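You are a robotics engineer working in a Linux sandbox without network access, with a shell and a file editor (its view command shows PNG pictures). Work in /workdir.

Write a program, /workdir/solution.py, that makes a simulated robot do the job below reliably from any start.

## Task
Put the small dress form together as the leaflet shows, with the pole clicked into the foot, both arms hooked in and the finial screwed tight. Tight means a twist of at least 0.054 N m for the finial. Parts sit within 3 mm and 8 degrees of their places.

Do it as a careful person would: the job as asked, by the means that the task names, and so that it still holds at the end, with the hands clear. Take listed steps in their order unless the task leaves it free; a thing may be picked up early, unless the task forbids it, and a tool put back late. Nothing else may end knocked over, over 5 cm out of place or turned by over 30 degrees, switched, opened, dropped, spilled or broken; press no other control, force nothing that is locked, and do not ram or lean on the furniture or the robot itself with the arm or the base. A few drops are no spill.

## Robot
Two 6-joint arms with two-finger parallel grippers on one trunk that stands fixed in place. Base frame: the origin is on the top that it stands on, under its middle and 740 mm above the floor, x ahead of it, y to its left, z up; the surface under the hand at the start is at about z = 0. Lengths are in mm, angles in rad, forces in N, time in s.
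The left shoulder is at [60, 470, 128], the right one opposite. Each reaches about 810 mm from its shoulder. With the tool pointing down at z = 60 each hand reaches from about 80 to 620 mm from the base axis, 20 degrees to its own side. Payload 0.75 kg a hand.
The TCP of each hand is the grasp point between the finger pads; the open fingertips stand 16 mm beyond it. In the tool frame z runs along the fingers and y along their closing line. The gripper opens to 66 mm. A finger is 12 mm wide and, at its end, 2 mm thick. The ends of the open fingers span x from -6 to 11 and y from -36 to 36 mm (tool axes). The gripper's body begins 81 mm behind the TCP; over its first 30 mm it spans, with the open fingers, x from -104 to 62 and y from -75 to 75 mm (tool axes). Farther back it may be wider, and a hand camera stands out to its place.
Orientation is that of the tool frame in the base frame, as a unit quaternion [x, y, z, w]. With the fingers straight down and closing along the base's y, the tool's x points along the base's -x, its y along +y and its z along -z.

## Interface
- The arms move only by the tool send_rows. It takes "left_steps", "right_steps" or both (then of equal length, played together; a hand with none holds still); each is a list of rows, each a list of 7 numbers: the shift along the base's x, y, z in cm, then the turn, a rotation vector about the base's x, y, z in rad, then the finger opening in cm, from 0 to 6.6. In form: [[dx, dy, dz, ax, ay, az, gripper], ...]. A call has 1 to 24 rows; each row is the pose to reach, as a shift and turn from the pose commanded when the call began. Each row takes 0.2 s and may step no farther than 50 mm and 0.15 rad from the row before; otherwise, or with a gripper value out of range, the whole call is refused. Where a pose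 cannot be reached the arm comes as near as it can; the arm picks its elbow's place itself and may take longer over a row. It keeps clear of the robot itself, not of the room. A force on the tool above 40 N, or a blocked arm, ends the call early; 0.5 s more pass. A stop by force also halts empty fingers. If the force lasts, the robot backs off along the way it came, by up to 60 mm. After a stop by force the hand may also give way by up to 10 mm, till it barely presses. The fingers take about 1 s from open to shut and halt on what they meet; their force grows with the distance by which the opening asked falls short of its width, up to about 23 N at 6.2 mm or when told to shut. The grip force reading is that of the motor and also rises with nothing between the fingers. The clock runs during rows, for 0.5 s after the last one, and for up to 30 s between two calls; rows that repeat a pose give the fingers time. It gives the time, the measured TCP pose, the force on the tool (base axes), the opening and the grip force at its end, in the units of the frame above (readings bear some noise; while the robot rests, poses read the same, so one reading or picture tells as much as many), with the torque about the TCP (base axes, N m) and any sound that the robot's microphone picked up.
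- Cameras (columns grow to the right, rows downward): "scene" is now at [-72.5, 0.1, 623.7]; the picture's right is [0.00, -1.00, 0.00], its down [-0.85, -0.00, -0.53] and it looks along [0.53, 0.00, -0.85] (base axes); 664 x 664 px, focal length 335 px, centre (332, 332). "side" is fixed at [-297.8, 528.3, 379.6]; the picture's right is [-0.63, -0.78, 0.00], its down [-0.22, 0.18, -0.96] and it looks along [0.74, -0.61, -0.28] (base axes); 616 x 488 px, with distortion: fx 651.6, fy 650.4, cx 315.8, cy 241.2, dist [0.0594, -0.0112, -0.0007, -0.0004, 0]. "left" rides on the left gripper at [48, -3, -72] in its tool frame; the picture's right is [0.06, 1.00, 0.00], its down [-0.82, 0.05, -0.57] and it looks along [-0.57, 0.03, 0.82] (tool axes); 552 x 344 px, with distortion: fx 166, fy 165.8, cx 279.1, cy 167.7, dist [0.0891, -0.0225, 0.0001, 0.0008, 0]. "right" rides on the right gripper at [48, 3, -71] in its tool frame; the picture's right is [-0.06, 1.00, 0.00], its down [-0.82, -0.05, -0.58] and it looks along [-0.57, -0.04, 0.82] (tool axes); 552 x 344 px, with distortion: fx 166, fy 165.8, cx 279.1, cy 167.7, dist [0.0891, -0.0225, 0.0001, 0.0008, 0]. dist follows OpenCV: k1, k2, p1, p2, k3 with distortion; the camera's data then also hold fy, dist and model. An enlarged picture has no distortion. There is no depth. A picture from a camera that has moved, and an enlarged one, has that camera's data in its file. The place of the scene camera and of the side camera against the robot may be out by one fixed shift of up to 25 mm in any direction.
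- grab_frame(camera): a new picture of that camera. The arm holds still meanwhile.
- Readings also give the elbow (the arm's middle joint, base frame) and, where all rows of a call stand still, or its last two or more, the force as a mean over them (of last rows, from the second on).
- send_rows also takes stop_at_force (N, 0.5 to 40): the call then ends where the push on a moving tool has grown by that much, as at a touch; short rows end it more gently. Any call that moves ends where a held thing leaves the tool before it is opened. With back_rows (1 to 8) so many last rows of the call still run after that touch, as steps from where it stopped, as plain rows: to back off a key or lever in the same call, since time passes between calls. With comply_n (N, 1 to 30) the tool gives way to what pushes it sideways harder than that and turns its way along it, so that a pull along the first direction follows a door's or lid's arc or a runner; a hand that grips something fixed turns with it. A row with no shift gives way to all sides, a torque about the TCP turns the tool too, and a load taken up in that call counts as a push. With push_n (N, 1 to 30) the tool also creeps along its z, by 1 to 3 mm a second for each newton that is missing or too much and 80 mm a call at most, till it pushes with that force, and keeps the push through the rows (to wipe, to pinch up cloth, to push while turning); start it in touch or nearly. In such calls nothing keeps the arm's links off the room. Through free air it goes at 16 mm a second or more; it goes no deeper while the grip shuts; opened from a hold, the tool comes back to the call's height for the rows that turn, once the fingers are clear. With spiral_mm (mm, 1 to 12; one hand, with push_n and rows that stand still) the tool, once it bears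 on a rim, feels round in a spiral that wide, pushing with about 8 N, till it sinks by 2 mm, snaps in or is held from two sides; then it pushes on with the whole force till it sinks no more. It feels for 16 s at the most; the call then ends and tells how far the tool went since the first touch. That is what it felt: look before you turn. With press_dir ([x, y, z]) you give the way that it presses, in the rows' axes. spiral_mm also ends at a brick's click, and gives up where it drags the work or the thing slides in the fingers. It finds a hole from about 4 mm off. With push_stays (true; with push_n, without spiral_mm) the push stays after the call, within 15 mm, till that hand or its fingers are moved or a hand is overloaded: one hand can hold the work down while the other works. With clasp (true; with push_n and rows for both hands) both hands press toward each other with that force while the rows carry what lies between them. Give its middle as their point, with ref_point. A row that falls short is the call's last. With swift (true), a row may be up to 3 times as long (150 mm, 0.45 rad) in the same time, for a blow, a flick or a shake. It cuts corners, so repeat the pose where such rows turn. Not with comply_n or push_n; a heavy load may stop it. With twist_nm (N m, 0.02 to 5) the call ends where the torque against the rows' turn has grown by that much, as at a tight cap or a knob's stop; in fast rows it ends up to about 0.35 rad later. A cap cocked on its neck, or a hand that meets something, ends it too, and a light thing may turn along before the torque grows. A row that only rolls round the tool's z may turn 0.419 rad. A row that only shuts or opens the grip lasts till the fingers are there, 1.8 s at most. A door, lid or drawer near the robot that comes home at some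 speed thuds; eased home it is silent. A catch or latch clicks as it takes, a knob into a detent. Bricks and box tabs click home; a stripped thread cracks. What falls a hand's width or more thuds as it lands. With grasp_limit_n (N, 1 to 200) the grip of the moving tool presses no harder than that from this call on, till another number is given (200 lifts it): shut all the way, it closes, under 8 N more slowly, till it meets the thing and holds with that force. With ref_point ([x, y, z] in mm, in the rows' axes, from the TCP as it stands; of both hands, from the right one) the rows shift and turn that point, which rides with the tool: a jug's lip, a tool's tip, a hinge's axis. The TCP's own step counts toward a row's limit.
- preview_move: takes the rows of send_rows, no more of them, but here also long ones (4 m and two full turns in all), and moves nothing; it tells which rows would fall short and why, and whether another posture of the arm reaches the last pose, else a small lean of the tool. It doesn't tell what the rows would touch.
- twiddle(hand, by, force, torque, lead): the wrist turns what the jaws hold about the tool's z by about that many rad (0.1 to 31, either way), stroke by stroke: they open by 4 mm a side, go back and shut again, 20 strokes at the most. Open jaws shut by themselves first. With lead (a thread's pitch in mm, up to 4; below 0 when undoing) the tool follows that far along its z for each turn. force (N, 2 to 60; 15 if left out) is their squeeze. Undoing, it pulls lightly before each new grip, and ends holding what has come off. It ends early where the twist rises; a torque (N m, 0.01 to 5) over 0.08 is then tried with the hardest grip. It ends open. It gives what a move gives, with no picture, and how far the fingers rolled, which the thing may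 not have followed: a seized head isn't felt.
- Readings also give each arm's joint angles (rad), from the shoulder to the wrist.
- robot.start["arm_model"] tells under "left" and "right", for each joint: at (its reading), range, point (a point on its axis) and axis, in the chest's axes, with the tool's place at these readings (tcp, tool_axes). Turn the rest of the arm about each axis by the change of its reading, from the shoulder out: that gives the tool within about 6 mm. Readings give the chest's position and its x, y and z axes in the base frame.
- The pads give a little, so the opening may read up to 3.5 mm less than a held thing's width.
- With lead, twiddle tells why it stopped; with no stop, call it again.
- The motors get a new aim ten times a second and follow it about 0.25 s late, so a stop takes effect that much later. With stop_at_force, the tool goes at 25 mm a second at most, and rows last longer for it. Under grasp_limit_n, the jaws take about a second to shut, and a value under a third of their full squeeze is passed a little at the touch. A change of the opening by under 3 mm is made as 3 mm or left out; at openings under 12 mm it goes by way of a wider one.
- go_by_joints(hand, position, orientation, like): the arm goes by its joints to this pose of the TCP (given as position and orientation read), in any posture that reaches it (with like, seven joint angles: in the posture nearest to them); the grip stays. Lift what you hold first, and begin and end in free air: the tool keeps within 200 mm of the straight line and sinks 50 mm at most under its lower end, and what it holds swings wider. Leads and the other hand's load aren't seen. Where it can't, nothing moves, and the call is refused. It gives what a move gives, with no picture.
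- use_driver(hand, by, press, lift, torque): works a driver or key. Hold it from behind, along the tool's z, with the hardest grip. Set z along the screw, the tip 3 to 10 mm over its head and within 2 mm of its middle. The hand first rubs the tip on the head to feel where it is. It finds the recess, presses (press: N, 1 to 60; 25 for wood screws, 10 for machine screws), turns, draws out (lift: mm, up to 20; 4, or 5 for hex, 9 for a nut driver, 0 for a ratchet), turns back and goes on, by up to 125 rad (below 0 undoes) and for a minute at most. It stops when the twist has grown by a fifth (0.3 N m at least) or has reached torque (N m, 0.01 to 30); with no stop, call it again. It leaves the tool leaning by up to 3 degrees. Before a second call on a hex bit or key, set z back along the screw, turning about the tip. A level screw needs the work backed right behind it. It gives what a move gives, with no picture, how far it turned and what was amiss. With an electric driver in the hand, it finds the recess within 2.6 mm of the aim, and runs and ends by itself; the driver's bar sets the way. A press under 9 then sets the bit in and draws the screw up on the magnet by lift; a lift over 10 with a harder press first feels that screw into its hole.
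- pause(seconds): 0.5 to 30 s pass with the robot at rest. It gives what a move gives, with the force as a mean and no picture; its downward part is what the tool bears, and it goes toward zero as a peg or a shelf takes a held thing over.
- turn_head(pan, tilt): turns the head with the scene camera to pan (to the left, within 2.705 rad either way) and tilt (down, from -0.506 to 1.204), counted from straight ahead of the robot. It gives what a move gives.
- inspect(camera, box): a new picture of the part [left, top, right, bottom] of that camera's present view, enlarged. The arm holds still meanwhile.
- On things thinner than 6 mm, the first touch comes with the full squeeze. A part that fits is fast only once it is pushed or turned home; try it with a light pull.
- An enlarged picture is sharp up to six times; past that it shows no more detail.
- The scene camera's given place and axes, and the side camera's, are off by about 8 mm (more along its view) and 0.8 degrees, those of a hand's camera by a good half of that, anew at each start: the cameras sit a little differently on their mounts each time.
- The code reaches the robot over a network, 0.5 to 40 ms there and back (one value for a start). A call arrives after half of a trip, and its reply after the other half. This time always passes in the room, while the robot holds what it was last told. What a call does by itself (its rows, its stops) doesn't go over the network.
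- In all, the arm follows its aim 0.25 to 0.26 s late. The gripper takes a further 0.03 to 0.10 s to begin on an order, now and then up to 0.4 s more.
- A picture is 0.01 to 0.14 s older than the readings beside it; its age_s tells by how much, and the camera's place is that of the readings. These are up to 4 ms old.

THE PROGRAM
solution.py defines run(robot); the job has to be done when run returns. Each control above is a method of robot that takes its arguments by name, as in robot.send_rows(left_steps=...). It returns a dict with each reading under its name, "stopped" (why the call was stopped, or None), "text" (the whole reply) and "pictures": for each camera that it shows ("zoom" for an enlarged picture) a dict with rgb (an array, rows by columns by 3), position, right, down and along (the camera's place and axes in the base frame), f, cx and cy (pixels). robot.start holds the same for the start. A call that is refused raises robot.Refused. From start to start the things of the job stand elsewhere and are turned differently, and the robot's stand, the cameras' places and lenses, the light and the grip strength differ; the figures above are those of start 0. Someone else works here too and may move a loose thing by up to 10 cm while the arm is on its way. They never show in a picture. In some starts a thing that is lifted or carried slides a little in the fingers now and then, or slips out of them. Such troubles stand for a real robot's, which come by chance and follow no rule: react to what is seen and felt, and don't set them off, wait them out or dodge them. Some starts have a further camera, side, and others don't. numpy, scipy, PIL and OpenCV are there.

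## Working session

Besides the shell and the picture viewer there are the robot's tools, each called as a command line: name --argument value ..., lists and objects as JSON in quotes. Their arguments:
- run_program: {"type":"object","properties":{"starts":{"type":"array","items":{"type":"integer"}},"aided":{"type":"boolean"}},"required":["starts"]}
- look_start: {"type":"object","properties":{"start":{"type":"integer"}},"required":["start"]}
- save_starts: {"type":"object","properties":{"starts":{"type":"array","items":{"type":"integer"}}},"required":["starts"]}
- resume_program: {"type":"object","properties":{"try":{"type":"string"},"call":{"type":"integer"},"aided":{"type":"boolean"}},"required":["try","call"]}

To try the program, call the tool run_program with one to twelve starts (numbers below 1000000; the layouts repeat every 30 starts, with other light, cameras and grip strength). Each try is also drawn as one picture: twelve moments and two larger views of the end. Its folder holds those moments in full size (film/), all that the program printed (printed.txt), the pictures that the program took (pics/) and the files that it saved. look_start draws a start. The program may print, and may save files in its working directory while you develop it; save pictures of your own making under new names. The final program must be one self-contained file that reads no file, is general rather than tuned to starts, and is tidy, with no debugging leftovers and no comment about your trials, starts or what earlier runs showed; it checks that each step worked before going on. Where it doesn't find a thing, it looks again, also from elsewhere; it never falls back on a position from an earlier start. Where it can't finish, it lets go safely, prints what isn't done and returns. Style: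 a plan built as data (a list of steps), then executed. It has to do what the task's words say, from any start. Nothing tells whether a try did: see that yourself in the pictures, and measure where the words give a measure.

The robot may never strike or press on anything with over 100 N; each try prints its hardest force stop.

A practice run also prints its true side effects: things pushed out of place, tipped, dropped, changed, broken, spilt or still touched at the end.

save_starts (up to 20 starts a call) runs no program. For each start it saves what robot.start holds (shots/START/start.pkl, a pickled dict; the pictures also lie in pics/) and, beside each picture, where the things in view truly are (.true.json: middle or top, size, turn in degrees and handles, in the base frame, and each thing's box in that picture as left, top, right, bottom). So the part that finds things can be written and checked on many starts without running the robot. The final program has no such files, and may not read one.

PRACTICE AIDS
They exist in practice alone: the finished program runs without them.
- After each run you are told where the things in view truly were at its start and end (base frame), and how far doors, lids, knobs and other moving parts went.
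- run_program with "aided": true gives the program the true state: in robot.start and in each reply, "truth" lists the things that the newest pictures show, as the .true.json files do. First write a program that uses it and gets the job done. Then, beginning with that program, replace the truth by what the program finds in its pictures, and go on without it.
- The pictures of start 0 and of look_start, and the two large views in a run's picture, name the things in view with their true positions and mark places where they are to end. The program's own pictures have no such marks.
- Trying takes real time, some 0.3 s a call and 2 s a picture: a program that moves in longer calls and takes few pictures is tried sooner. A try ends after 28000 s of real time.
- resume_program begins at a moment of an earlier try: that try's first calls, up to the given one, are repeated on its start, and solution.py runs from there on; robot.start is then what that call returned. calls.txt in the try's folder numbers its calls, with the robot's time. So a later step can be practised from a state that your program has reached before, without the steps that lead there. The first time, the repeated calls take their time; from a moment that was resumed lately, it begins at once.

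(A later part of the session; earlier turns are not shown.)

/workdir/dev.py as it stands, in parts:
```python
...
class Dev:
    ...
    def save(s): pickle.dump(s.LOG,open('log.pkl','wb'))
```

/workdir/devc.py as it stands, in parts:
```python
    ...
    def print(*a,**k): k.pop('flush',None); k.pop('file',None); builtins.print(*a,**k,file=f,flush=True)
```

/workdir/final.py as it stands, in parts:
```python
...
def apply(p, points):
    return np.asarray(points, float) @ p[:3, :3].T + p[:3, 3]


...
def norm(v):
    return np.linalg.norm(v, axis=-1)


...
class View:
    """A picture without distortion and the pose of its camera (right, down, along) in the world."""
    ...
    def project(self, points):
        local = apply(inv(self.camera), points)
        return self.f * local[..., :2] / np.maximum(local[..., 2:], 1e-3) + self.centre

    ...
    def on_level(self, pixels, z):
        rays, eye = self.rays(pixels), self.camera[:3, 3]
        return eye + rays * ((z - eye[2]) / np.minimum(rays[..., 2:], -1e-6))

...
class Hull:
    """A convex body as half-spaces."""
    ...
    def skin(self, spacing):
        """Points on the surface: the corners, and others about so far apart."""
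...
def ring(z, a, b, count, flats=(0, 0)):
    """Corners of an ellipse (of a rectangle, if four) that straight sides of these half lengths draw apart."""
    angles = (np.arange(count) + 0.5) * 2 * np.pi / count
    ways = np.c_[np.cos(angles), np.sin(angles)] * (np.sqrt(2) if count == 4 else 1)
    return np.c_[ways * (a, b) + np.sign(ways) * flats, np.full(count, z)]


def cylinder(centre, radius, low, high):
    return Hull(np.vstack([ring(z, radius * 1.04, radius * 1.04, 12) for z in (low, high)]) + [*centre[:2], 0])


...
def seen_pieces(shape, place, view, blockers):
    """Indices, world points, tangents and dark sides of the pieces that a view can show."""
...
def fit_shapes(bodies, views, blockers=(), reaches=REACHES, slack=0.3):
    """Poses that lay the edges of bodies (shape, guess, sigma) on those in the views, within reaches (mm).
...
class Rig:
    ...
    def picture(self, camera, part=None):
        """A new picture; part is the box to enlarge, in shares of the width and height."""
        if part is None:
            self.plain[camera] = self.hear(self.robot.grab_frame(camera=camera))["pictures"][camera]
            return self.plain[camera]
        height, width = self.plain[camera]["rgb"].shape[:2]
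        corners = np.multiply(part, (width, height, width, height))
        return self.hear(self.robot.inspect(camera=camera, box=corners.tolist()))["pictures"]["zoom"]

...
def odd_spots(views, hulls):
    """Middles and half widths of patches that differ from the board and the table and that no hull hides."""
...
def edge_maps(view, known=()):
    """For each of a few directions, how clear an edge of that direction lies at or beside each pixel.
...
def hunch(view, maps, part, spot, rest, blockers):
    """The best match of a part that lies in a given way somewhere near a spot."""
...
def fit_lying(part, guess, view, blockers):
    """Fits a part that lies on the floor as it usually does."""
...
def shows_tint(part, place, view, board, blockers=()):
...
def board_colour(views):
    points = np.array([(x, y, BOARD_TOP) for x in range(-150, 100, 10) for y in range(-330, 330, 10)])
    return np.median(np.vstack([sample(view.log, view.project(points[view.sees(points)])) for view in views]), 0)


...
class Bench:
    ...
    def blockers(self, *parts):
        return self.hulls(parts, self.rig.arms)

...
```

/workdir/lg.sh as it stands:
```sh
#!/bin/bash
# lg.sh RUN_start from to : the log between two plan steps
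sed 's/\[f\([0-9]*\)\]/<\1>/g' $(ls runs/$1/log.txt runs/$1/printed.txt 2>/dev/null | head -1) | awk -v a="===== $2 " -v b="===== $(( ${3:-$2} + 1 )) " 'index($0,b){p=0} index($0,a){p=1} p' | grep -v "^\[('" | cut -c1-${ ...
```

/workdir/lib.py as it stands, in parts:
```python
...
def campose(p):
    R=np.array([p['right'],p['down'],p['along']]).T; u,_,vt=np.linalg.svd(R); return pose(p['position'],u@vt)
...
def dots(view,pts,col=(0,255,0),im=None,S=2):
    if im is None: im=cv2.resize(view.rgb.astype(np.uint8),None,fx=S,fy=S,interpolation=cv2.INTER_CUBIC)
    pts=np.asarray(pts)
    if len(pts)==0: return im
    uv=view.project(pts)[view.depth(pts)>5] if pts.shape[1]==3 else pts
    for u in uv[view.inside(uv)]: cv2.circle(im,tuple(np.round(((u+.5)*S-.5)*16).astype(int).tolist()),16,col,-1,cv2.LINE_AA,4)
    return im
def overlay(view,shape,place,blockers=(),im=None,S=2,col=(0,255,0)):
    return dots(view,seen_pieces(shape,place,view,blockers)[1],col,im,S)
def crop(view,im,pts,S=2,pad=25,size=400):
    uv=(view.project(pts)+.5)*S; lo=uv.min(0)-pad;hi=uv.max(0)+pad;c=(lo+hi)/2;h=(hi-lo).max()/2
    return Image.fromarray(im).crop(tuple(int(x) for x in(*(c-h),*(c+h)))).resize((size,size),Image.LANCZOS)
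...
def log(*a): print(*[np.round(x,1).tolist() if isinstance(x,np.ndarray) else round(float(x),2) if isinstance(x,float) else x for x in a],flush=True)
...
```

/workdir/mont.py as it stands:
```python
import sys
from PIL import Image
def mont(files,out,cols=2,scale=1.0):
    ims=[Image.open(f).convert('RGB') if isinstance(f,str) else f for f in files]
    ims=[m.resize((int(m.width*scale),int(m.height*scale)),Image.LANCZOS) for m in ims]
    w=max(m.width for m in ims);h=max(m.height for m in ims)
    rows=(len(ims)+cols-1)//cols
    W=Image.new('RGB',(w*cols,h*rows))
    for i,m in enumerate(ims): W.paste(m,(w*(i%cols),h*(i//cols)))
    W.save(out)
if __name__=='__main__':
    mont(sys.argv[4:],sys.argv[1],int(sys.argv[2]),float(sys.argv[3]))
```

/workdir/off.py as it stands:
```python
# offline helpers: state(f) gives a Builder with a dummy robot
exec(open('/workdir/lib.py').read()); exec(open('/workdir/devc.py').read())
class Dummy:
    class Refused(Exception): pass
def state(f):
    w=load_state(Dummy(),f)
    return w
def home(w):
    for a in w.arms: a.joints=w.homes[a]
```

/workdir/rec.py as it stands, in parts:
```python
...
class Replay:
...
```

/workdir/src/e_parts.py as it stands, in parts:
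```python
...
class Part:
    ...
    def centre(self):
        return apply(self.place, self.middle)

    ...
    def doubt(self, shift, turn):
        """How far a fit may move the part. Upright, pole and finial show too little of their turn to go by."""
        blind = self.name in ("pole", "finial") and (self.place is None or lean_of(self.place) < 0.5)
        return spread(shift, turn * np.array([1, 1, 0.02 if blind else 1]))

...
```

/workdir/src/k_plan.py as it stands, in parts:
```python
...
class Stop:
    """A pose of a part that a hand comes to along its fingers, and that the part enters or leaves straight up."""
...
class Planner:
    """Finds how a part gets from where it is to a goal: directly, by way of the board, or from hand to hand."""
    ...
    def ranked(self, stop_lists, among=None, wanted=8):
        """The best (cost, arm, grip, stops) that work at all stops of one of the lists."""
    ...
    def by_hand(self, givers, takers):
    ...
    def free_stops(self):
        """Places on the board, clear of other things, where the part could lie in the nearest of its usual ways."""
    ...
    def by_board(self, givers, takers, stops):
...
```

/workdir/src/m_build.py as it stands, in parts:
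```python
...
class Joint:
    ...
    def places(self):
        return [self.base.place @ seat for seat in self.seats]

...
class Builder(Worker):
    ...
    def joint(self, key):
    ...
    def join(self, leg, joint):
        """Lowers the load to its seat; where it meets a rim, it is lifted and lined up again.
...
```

```bash
cd /workdir && export OMP_NUM_THREADS=1 OPENBLAS_NUM_THREADS=1 && cat > t18.py <<'E'
exec(open('/workdir/off.py').read())
ims=[]
for s in sys.argv[1:]:
    w=state('034_start%s/p18'%s); home(w); R=Replay('runs/034_start'+s); n=len(R.L)-1
    zs=[r for name,k,r in R.L if name=='inspect']; files=R.files['zoom']
    out=[]
    for back in (1,2,3):
        p=dict(zs[-back]['pictures']['zoom']); p['rgb']=np.array(Image.open(files[-back]).convert('RGB')); v=View(p,w.rig.scene_camera)
        o=[]
        for k,part in w.parts.items():
            bl=w.bench.blockers(part); n=len(seen_pieces(part.shape,part.place,v,bl)[0])
            if n>=20:
                f=fit_shapes([(part.shape,part.place,part.doubt([1,1,.2],1))],[v],bl,REACHES[1:])[0]; o.append('%s %.2f/%d'%(k[:5],f.share,n))
                if k=='shoulder' and back==1: ims.append(crop(v,overlay(v,part.shape,f.place,bl,None,2),apply(part.place,part.skin),2,40,500))
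        print(s,'f',int(v.f),' '.join(o))
        if s!='10': break
mont(ims,'m1.png',3,1)
E
python3 t18.py 10 13 20 102 111 96 107
```

```text
10 f 1223 foot 0.99/154 first 0.83/156 secon 0.87/156 finia 0.96/48 hip 0.95/153 waist 0.97/76 chest 0.94/106 shoul 0.50/55 neck 0.94/25 plate 0.97/52
10 f 1297 foot 0.99/154 first 0.84/156 secon 0.84/156 finia 0.96/25 hip 0.95/153 waist 0.96/76 chest 0.93/106 shoul 0.62/55 neck 0.92/25 plate 1.00/52
10 f 1380 foot 0.98/154 first 0.87/156 secon 0.84/156 finia 0.98/48 hip 0.94/153 waist 0.98/76 chest 0.94/106 shoul 0.48/55 neck 0.91/25 plate 0.99/52
13 f 1227 foot 0.97/153 first 0.92/157 secon 0.83/148 finia 0.96/46 hip 0.93/154 waist 0.93/75 chest 0.92/106 shoul 0.68/55 neck 0.85/25 plate 0.99/52
20 f 1270 foot 0.98/178 first 0.85/164 secon 0.78/164 finia 0.94/47 hip 0.93/163 waist 0.91/88 chest 0.91/105 shoul 0.63/55 neck 0.94/27 plate 1.00/55
102 f 1294 foot 0.97/165 first 0.77/164 secon 0.81/164 finia 0.96/48 hip 0.88/160 waist 0.81/84 chest 0.93/107 shoul 0.63/54 neck 0.87/27 plate 0.96/55
111 f 1278 foot 0.98/163 first 0.84/161 secon 0.75/164 finia 0.96/48 hip 0.90/160 waist 0.85/82 chest 0.93/113 shoul 0.73/60 neck 0.92/28 plate 1.00/55
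96 f 1317 foot 0.95/177 first 0.77/166 secon 0.83/165 finia 0.97/48 hip 0.84/159 waist 0.82/87 chest 0.89/108 shoul 0.71/55 neck 0.94/28 plate 0.98/56
107 f 1224 foot 0.98/145 first 0.90/155 secon 0.86/158 finia 1.00/46 hip 0.88/152 waist 0.86/72 chest 0.89/106 shoul 0.67/54 neck 0.83/24 plate 0.98/52
```

View /workdir/m1.png

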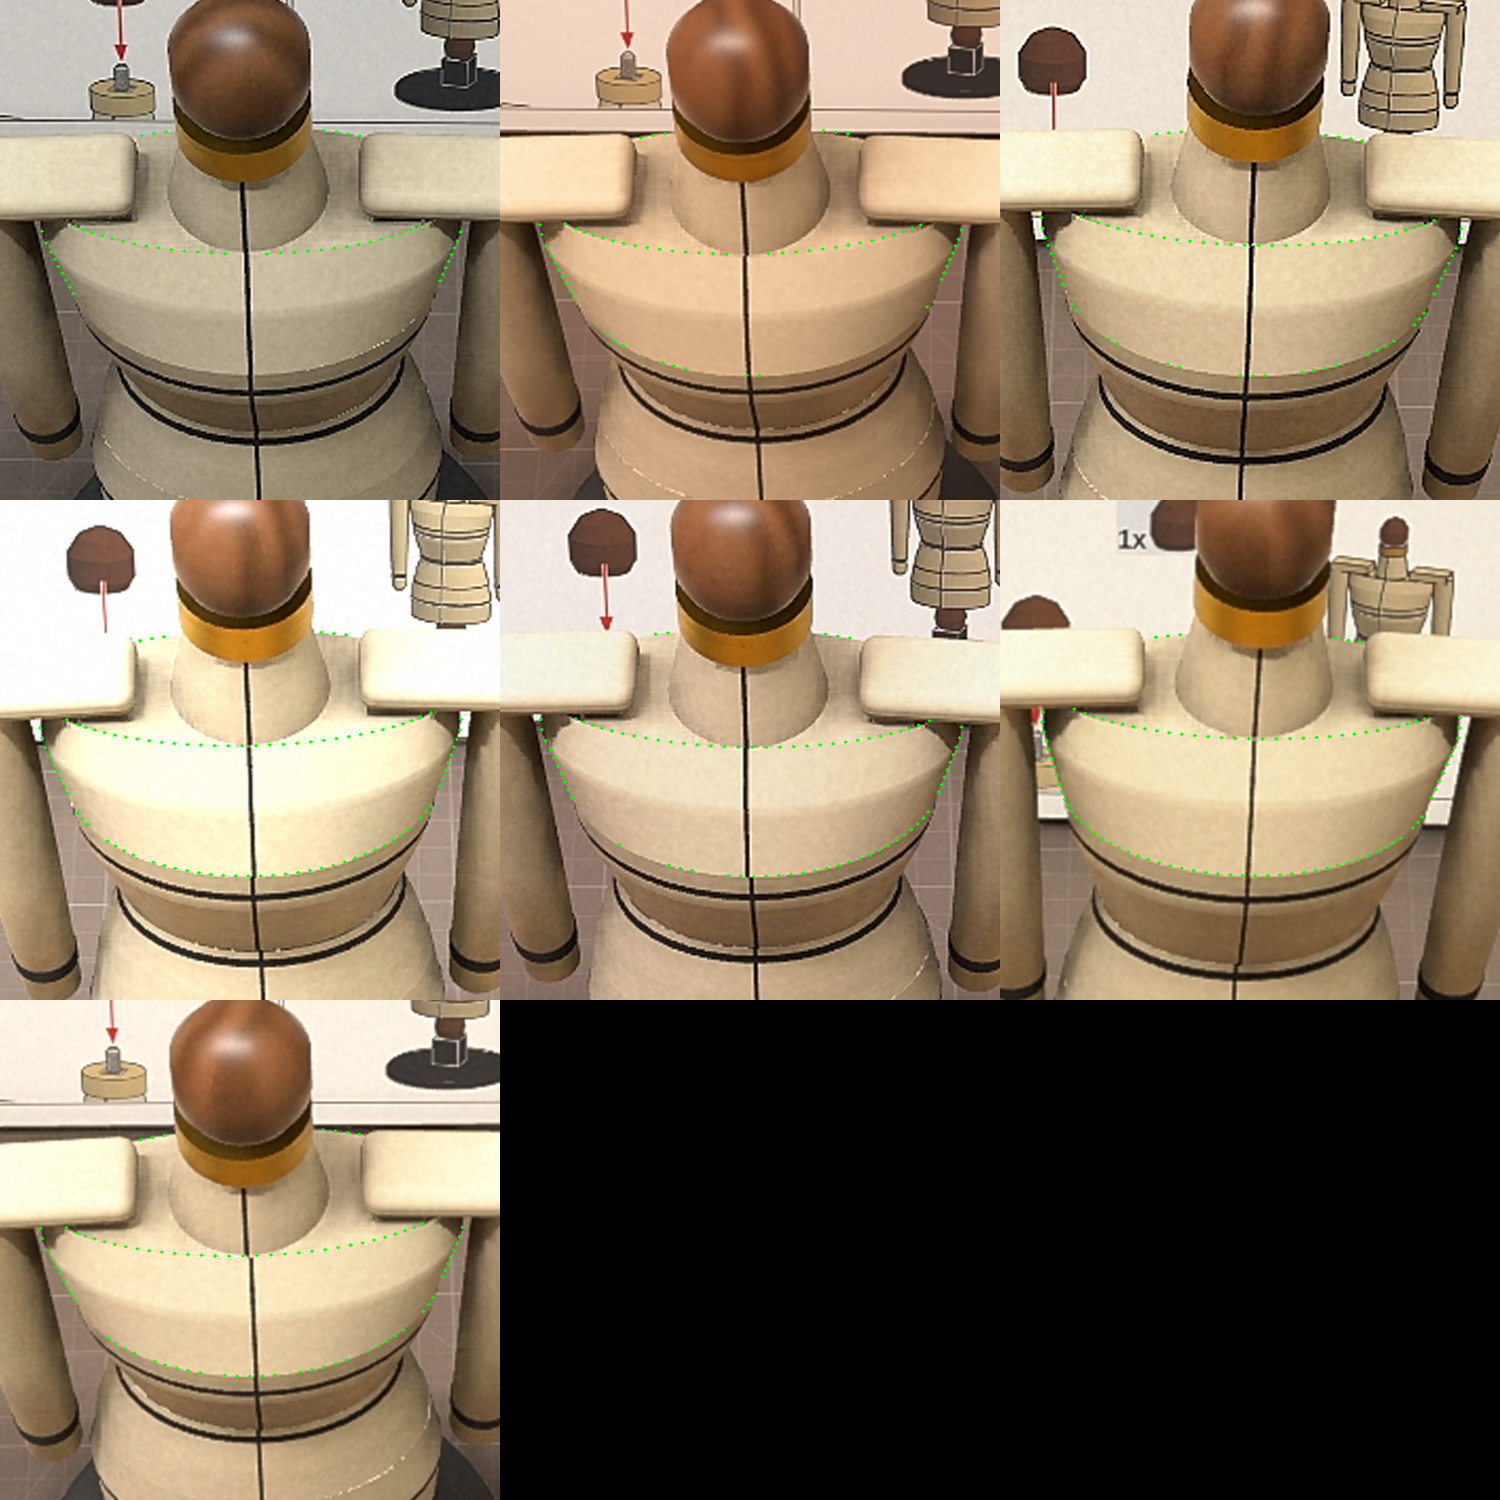

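```bash
cd /workdir && ./lg.sh 034_start114 0 1 | cut -c1-160 | tail -8; ./lg.sh 034_start114 13 13 | cut -c1-160 | head -12; ls runs/034_start114/pics | head -30 | tr '\n' ' '; python3 -c "
from mont import mont
from PIL import Image
import glob
f=sorted(glob.glob('runs/034_start114/pics/*.png'))
mont([Image.open(x).resize((500,500)) for x in f[4:5]+f[9:14]],'m1.png',3,1)"
```

```text
found chest block 0.95 [-63.0, -231.8, 26.3] 0.26
found shoulder block 0.94 [46.1, 305.8, 22.6] 0.04
found neck plate 0.97 [-22.8, -97.0, 13.4] 0.08
found padded arm 0.81 [85.3, 2.1, 18.3] 87.84
found wooden stem 0.83 [-109.8, -125.0, 24.0] 0.26
found finial 0.8 [123.3, -115.9, 21.4] 0.04
fallen neck block 0.91 [-439.3, 395.5, 25.1] 103.2 15
CHECK ['neck [-164.3  502.5   14.1] yaw 6 tilt 103/0']
===== 13 slide on the neck block call 791 cpu 125 real 1301
form 0 0.74 [0.1, -0.2, -0.0, 0.0, -0.1, -0.2]
sits neck block 0.14 [-0.4, 1.0, -0.1, 1.1, -0.5, -12.4]
<85>sits neck block 0.13 [-0.2, 1.0, 0.4, 1.1, -0.2, -12.4]
<86>watch 133 94.9
examine neck block 0.26 [-2.5, 2.1, -11.1, 87.8, -0.3, -20.5] [-441.8, 397.5, 14.1] 102.82
<87>fallen neck block 0.85 [-439.9, 356.7, 22.7] 103.21 16
watch 133 78.65
STOPPED left left hand out of reach, approached as far as the arm can [0.2, 2.9, 4.9] None
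slide on the neck block: the left arm was stopped on its way: left hand out of reach, approached as far as the arm can
TROUBLE in slide on the neck block call 834
STATE t834 call 834
000_left.json 000_left.png 000_right.json 000_right.png 000_scene.json 000_scene.png 000_side.json 000_side.png 009_scene.json 009_scene.png 010_zoom.json 010_zoom.png 011_zoom.json 011_zoom.png 012_zoom.json 012_zoom.png 013_scene.json 013_scene.png 014_zoom.json 014_zoom.png 015_zoom.json 015_zoom.png 016_zoom.json 016_zoom.png 017_zoom.json 017_zoom.png 018_zoom.json 018_zoom.png 019_zoom.json 019_zoom.png 
```

View /workdir/m1.png

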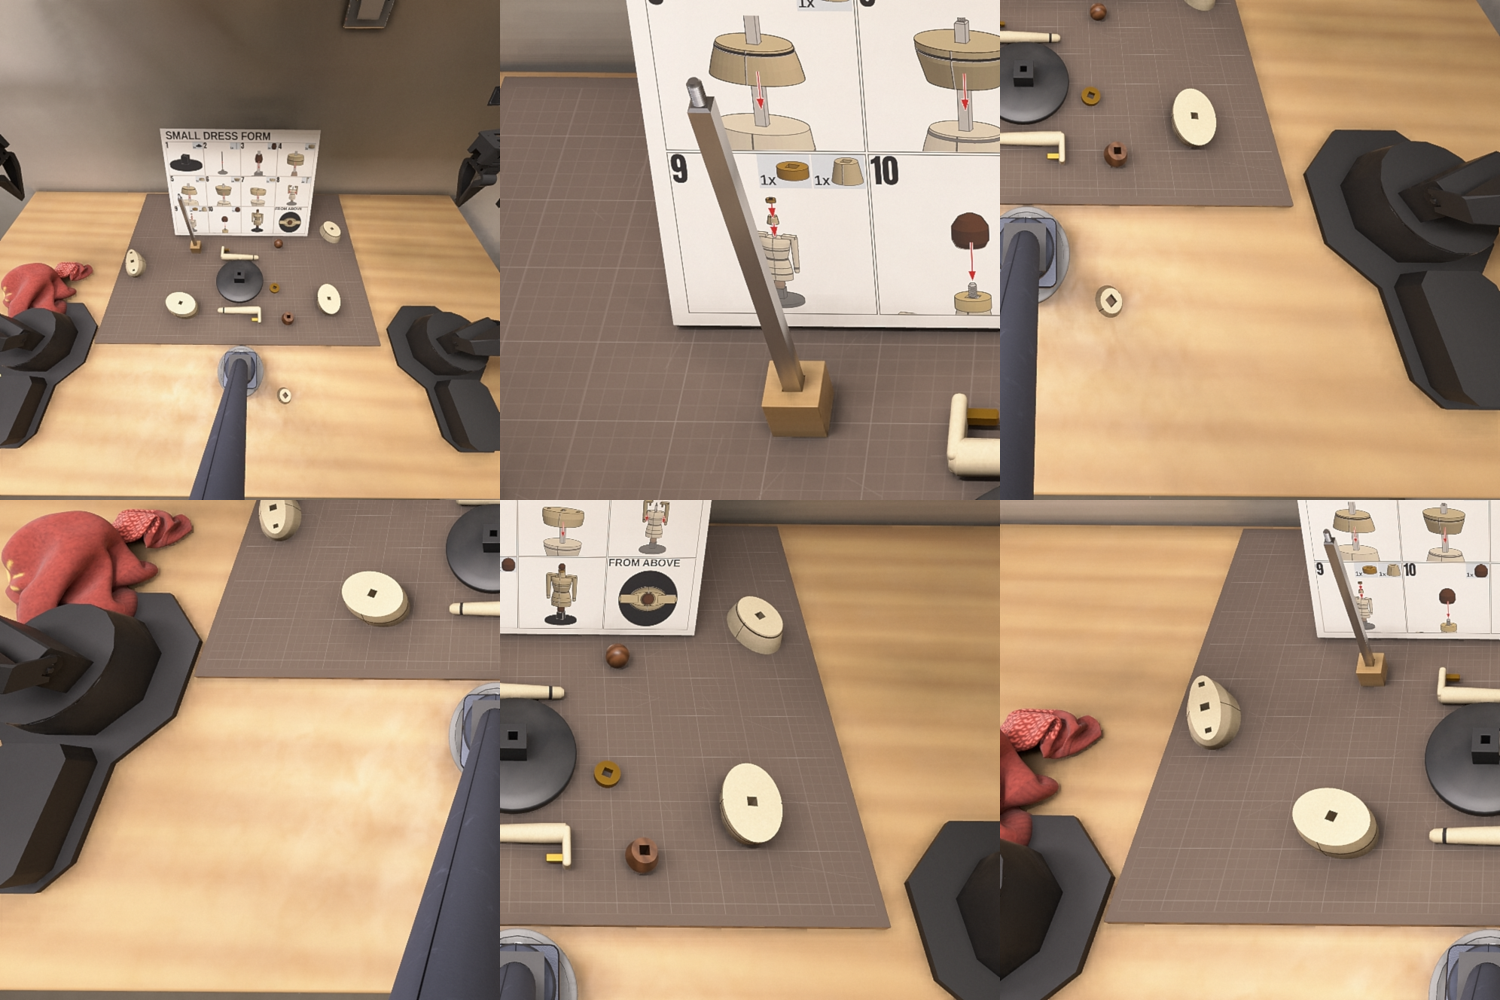

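```bash
cd /workdir && export OMP_NUM_THREADS=1 OPENBLAS_NUM_THREADS=1 && cat > t18.py <<'E'
exec(open('/workdir/off.py').read())
s=sys.argv[1]
w=state('034_start%s/p4'%s); home(w); R=Replay('runs/034_start'+s)
zs=[r for name,k,r in R.L if name=='inspect']; files=R.files['zoom']
def V(i):
    p=dict(zs[i]['pictures']['zoom']); p['rgb']=np.array(Image.open(files[i]).convert('RGB')); return View(p,w.rig.scene_camera)
views=[V(i) for i in range(4,8)]; part=w.parts['neck']; part.place=None
c=np.array([t for t in R.start['truth'] if 'neck block' in t['name']][0]['centre'])-w.foot0
bl=w.bench.blockers(); print(c); sp=odd_spots(views,bl); print([(p.round()[:2],round(z)) for p,z in sp])
board=board_colour(views)
spot=np.r_[c[:2],9]; k=np.argmin([np.abs(view.project(spot) - view.size / 2).max() for view in views])
sc,pl=hunch(views[k],edge_maps(views[k]),part,spot,np.eye(4),bl); print(sc,apply(pl,part.middle),shows_tint(part,pl,views[k],board,bl))
f=fit_lying(part,pl,views[k],bl); print(f.share,f.count)
print(views[k].log[tuple(views[k].project(c+(0,8,11)).astype(int)[::-1])]-board, views[k].log[tuple(views[k].project(c+(0,-40,0)).astype(int)[::-1])]-board)
ims=[crop(views[k],overlay(views[k],part.shape,f.place,bl,None,2),apply(f.place,part.skin),2,60,500)]
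for v in views[:2]:
    im=dots(v,np.array([p for p,z in sp]),S=1,col=(255,0,0))
    for h in w.bench.fixed[2:]: im=dots(v,h.skin(8),(0,255,0),im,1)
    ims.append(Image.fromarray(im))
mont(ims,'m1.png',3,1)
for p in ([80,400],[30,455],[60,400],[180,290],[150,330]): print(p,[views[1].on_level(np.array(p)*664/500,z).round()+w.foot0 for z in (0,40)])
E
python3 t18.py 114
```

```text
[-275. -107.   11.]
[(array([-328.,  432.]), 38), (array([-296., -444.]), 26), (array([-342., -446.]), 26), (array([-282.,  396.]), 10), (array([-262., -422.]), 8), (array([-226., -388.]), 8), (array([-202., -376.]), 6), (array([-436.,  288.]), 6), (array([-436.,  314.]), 6), (array([-436.,  340.]), 6), (array([-436.,  366.]), 6), (array([-436.,  392.]), 6), (array([-280.,  464.]), 6), (array([-176., -374.]), 6), (array([-150., -374.]), 6)]
0.0 [-275.05 -106.74   11.  ] True
0.0 0
[0.5  0.56 0.49] [0.47 0.43 0.27]Traceback (most recent call last):
  File "/workdir/t18.py", line 18, in <module>
    for h in w.bench.fixed[2:]: im=dots(v,h.skin(8),(0,255,0),im,1)
                                          ~~~~~~^^^
  File "/workdir/src/d_shape.py", line 27, in skin
    points = (self.corners[first] * share + self.corners[second] * (1 - share)).reshape(-1, 3)
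              ~~~~~~~~~~~~~~~~~~~~^~~~~~~
numpy._core._exceptions._ArrayMemoryError: Unable to allocate 6.97 GiB for an array with shape (81, 3851700, 3) and data type float64
```

View /workdir/m1.png

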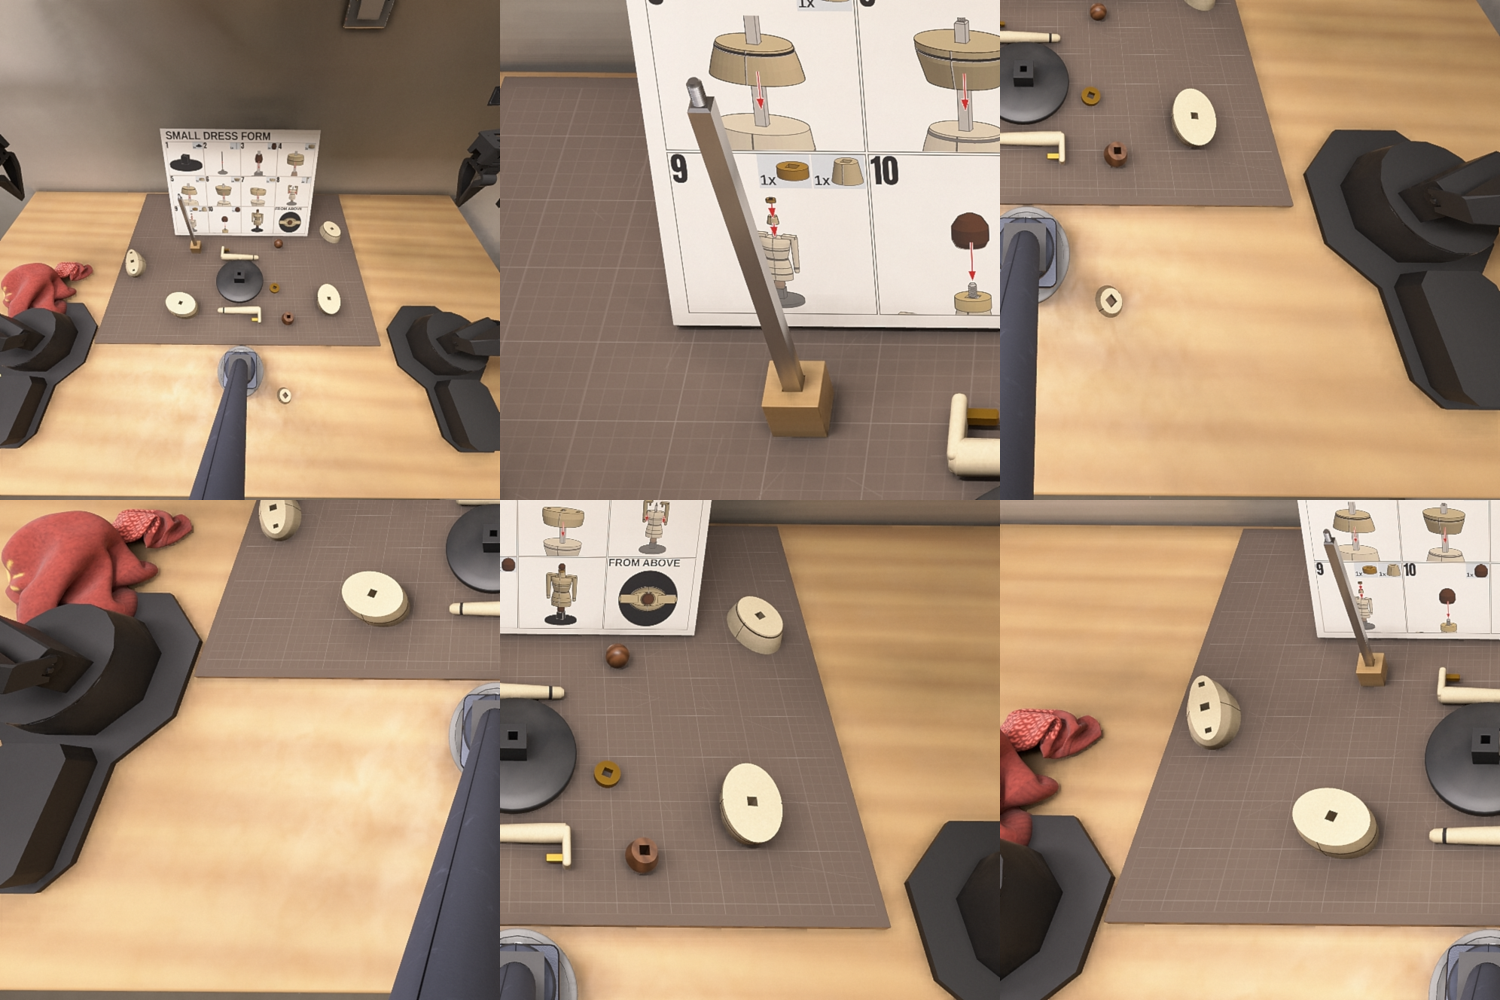

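```bash
cd /workdir && export OMP_NUM_THREADS=1 OPENBLAS_NUM_THREADS=1 && cat > t18.py <<'E'
exec(open('/workdir/off.py').read())
w=state('034_start114/p4'); home(w); R=Replay('runs/034_start114')
B=w.arms[0].first_base
H=[cylinder((0,0),52,0,20),Hull(np.vstack([ring(0,36,36,8),ring(70,36,36,8)])),Hull(np.vstack([ring(0,22,22,4)+10*EX,ring(714,22,22,4)-162*EX]))]
H+=[box((-175,0),(s*470-75,s*470+75),(0,60)) for s in(1,-1)]
def edges(h):
    c=h.corners; P=[]
    for i in range(len(c)):
        for j in range(i):
            if np.sum((np.abs(h.planes[:,:3]@c[i]+h.planes[:,3])<.1)&(np.abs(h.planes[:,:3]@c[j]+h.planes[:,3])<.1))>=2: P+=list(np.linspace(c[i],c[j],int(norm(c[i]-c[j])/6)+2))
    return np.array(P)
ims=[]
p=dict([r for n,k,r in R.L if n=='grab_frame'][0]['pictures']['scene']); p['rgb']=np.array(Image.open(R.files['scene'][1]).convert('RGB')); v=View(p,w.rig.scene_camera)
im=None
for h in H: im=dots(v,edges(h.at(B)),(0,255,0),im,2)
ims.append(Image.fromarray(im[700:]))
p=R.start['pictures']['side']; v=View(p,B@campose(p)); im=None
for h in H: im=dots(v,edges(h.at(B)),(0,255,0),im,2)
ims.append(Image.fromarray(im))
o=Image.new('RGB',(1328,628+976)); o.paste(ims[0],(0,0)); o.paste(ims[1],(0,628)); o.resize((996,1203)).save('m1.png')
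E
python3 t18.py
```

```text
(no output)
```

View /workdir/m1.png

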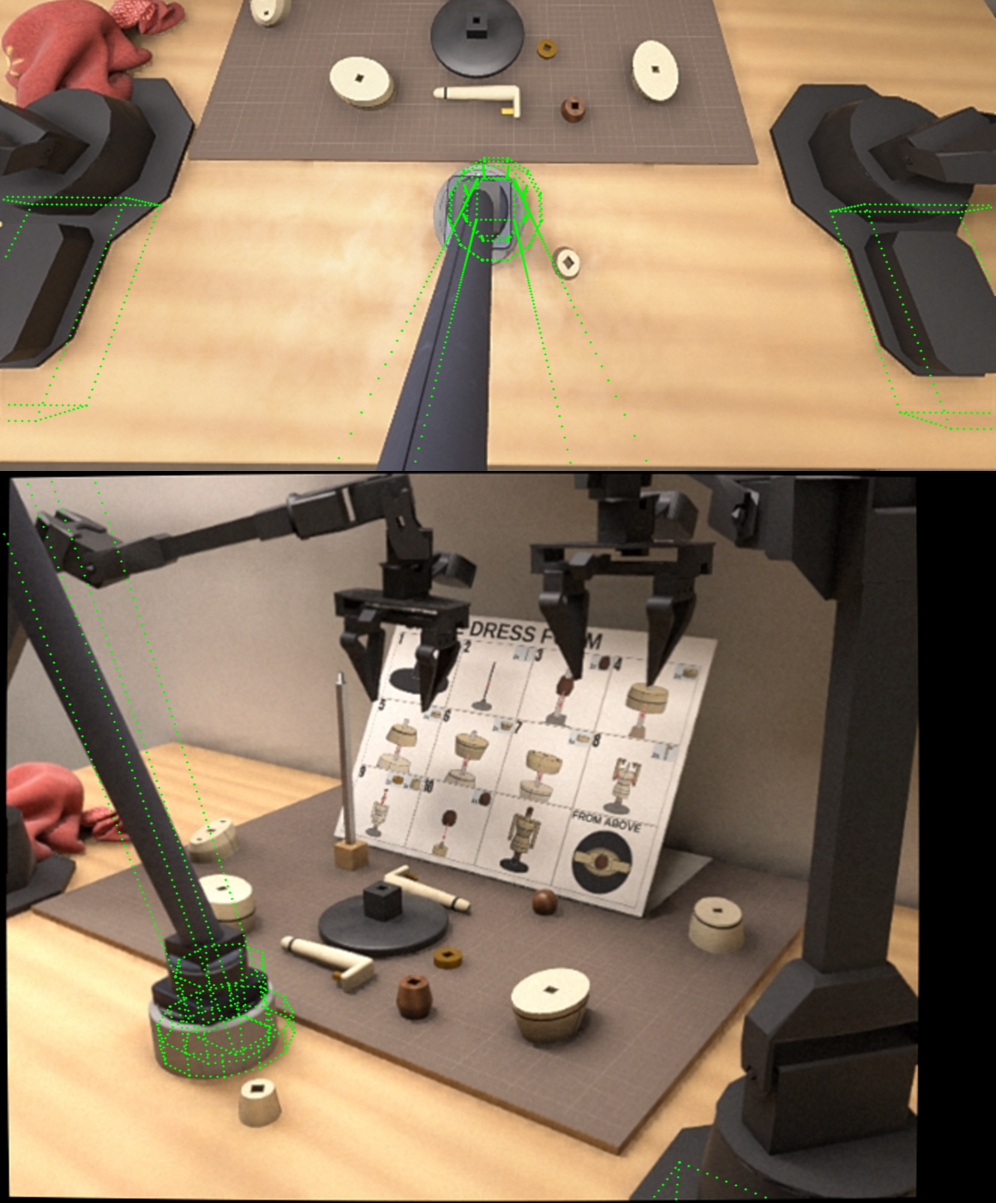

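```bash
cd /workdir && export OMP_NUM_THREADS=1 OPENBLAS_NUM_THREADS=1 && ./lg.sh 034_start119 11 12 | grep -E "plan|sits|STATE" | cut -c1-150 | head -12; cat > t18.py <<'E'
exec(open('/workdir/off.py').read())
for f in ('034_start119/p11','034_start119/p12'):
  w=state(f); home(w)
  for key in ('first arm','second arm'):
    part=w.parts[key]
    if part.fitted: continue
    j=w.joint(key); print(f,key,part.centre(),[p[:3,3] for p in j.places()])
    for goal in j.places():
        pl=Planner(w.bench,part,[Stop(goal,j.mouth+12,'goal')])
        g=pl.ranked([pl.start],wanted=120); tk=pl.ranked([(x,) for x in pl.goals],wanted=120); st=pl.free_stops()
        print('  ',goal[:3,3],len(g),len(tk),len(st),set((a.side,int(pl.widths[k])) for _,a,k,_ in g),set((a.side,int(pl.widths[k])) for _,a,k,_ in tk),'board',[round(p[0],1) for p in pl.by_board(g,tk,st)],'hand',[round(p[0],1) for p in pl.by_hand(g,tk)])
print([(k,p.centre().round()) for k,p in w.parts.items() if not p.fitted])
E
python3 t18.py
```

```text
plan padded arm [('left', 'lying', 43, [[0.0, 0.9, -0.4], [-12.0, -12.4, 5.4]])]
<50>plan padded arm [('right', 'air', 18, [[0.0, 1.0, -0.0], [-24.5, -12.0, -31.5]]), ('left', 'goal', 19, [[0.7, -0.0, -0.7], [-30.5, 0.0, 3.0]])]
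<57>plan padded arm [('left', 'goal', 19, [[0.7, 0.0, -0.7], [-32.1, 0.3, 9.6]])]
<61>sits padded arm 0.79 [-1.6, -0.3, 1.6, -0.8, 0.2, 0.1]
<62>STATE p12 call 589
plan padded arm [('right', 'lying', 43, [[0.0, 0.9, -0.3], [-12.0, -10.1, 10.9]])]
<67>plan padded arm [('right', 'lying', 43, [[0.0, 1.0, -0.0], [-12.0, -12.0, 7.0]])]
<72>plan padded arm [('right', 'lying', 18, [[0.0, 1.0, -0.0], [-24.5, -12.0, -31.5]])]
<77>plan padded arm [('right', 'lying', 18, [[0.0, 1.0, -0.0], [-24.5, -12.0, -31.5]])]
<82>plan padded arm [('right', 'lying', 18, [[0.0, 1.0, -0.0], [-24.5, -12.0, -31.5]])]
<87>plan padded arm [('right', 'lying', 18, [[0.0, 1.0, -0.0], [-24.5, -12.0, -31.5]])]
STATE t752 call 752
034_start119/p11 first arm [-99.73  -2.13  17.9 ] [array([  0.37,  30.35, 209.97]), array([  0.61, -31.65, 209.97])]
   [  0.37  30.35 209.97] 8 120 120 {('right', 43), ('left', 15)} {('left', 16), ('left', 18), ('left', 19), ('left', 15)} board [] hand [np.float64(7.5), np.float64(8.1), np.float64(7.8)]
   [  0.61 -31.65 209.97] 8 120 120 {('right', 43), ('left', 15)} {('right', 18), ('right', 19), ('right', 15), ('right', 16)} board [] hand [np.float64(8.5), np.float64(8.6), np.float64(8.7)]
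034_start119/p11 second arm [85.23  2.14 18.44] [array([  0.37,  30.35, 209.97]), array([  0.61, -31.65, 209.97])]
   [  0.37  30.35 209.97] 22 120 112 {('left', 43)} {('left', 16), ('left', 18), ('left', 19), ('left', 15)} board [] hand []
   [  0.61 -31.65 209.97] 22 120 112 {('left', 43)} {('right', 18), ('right', 19), ('right', 15), ('right', 16)} board [] hand [np.float64(6.4), np.float64(7.3), np.float64(7.1)]
034_start119/p12 first arm [-99.73  -2.13  17.9 ] [array([  0.55, -31.89, 209.93])]
   [  0.55 -31.89 209.93] 6 120 120 {('right', 43)} {('right', 18), ('right', 19), ('right', 15), ('right', 16)} board [] hand []
[('first arm', array([-100.,   -2.,   18.])), ('finial', array([-56., 136.,  21.])), ('neck', array([-177.,  120.,   26.])), ('plate', array([  55., -141.,   13.]))]
```

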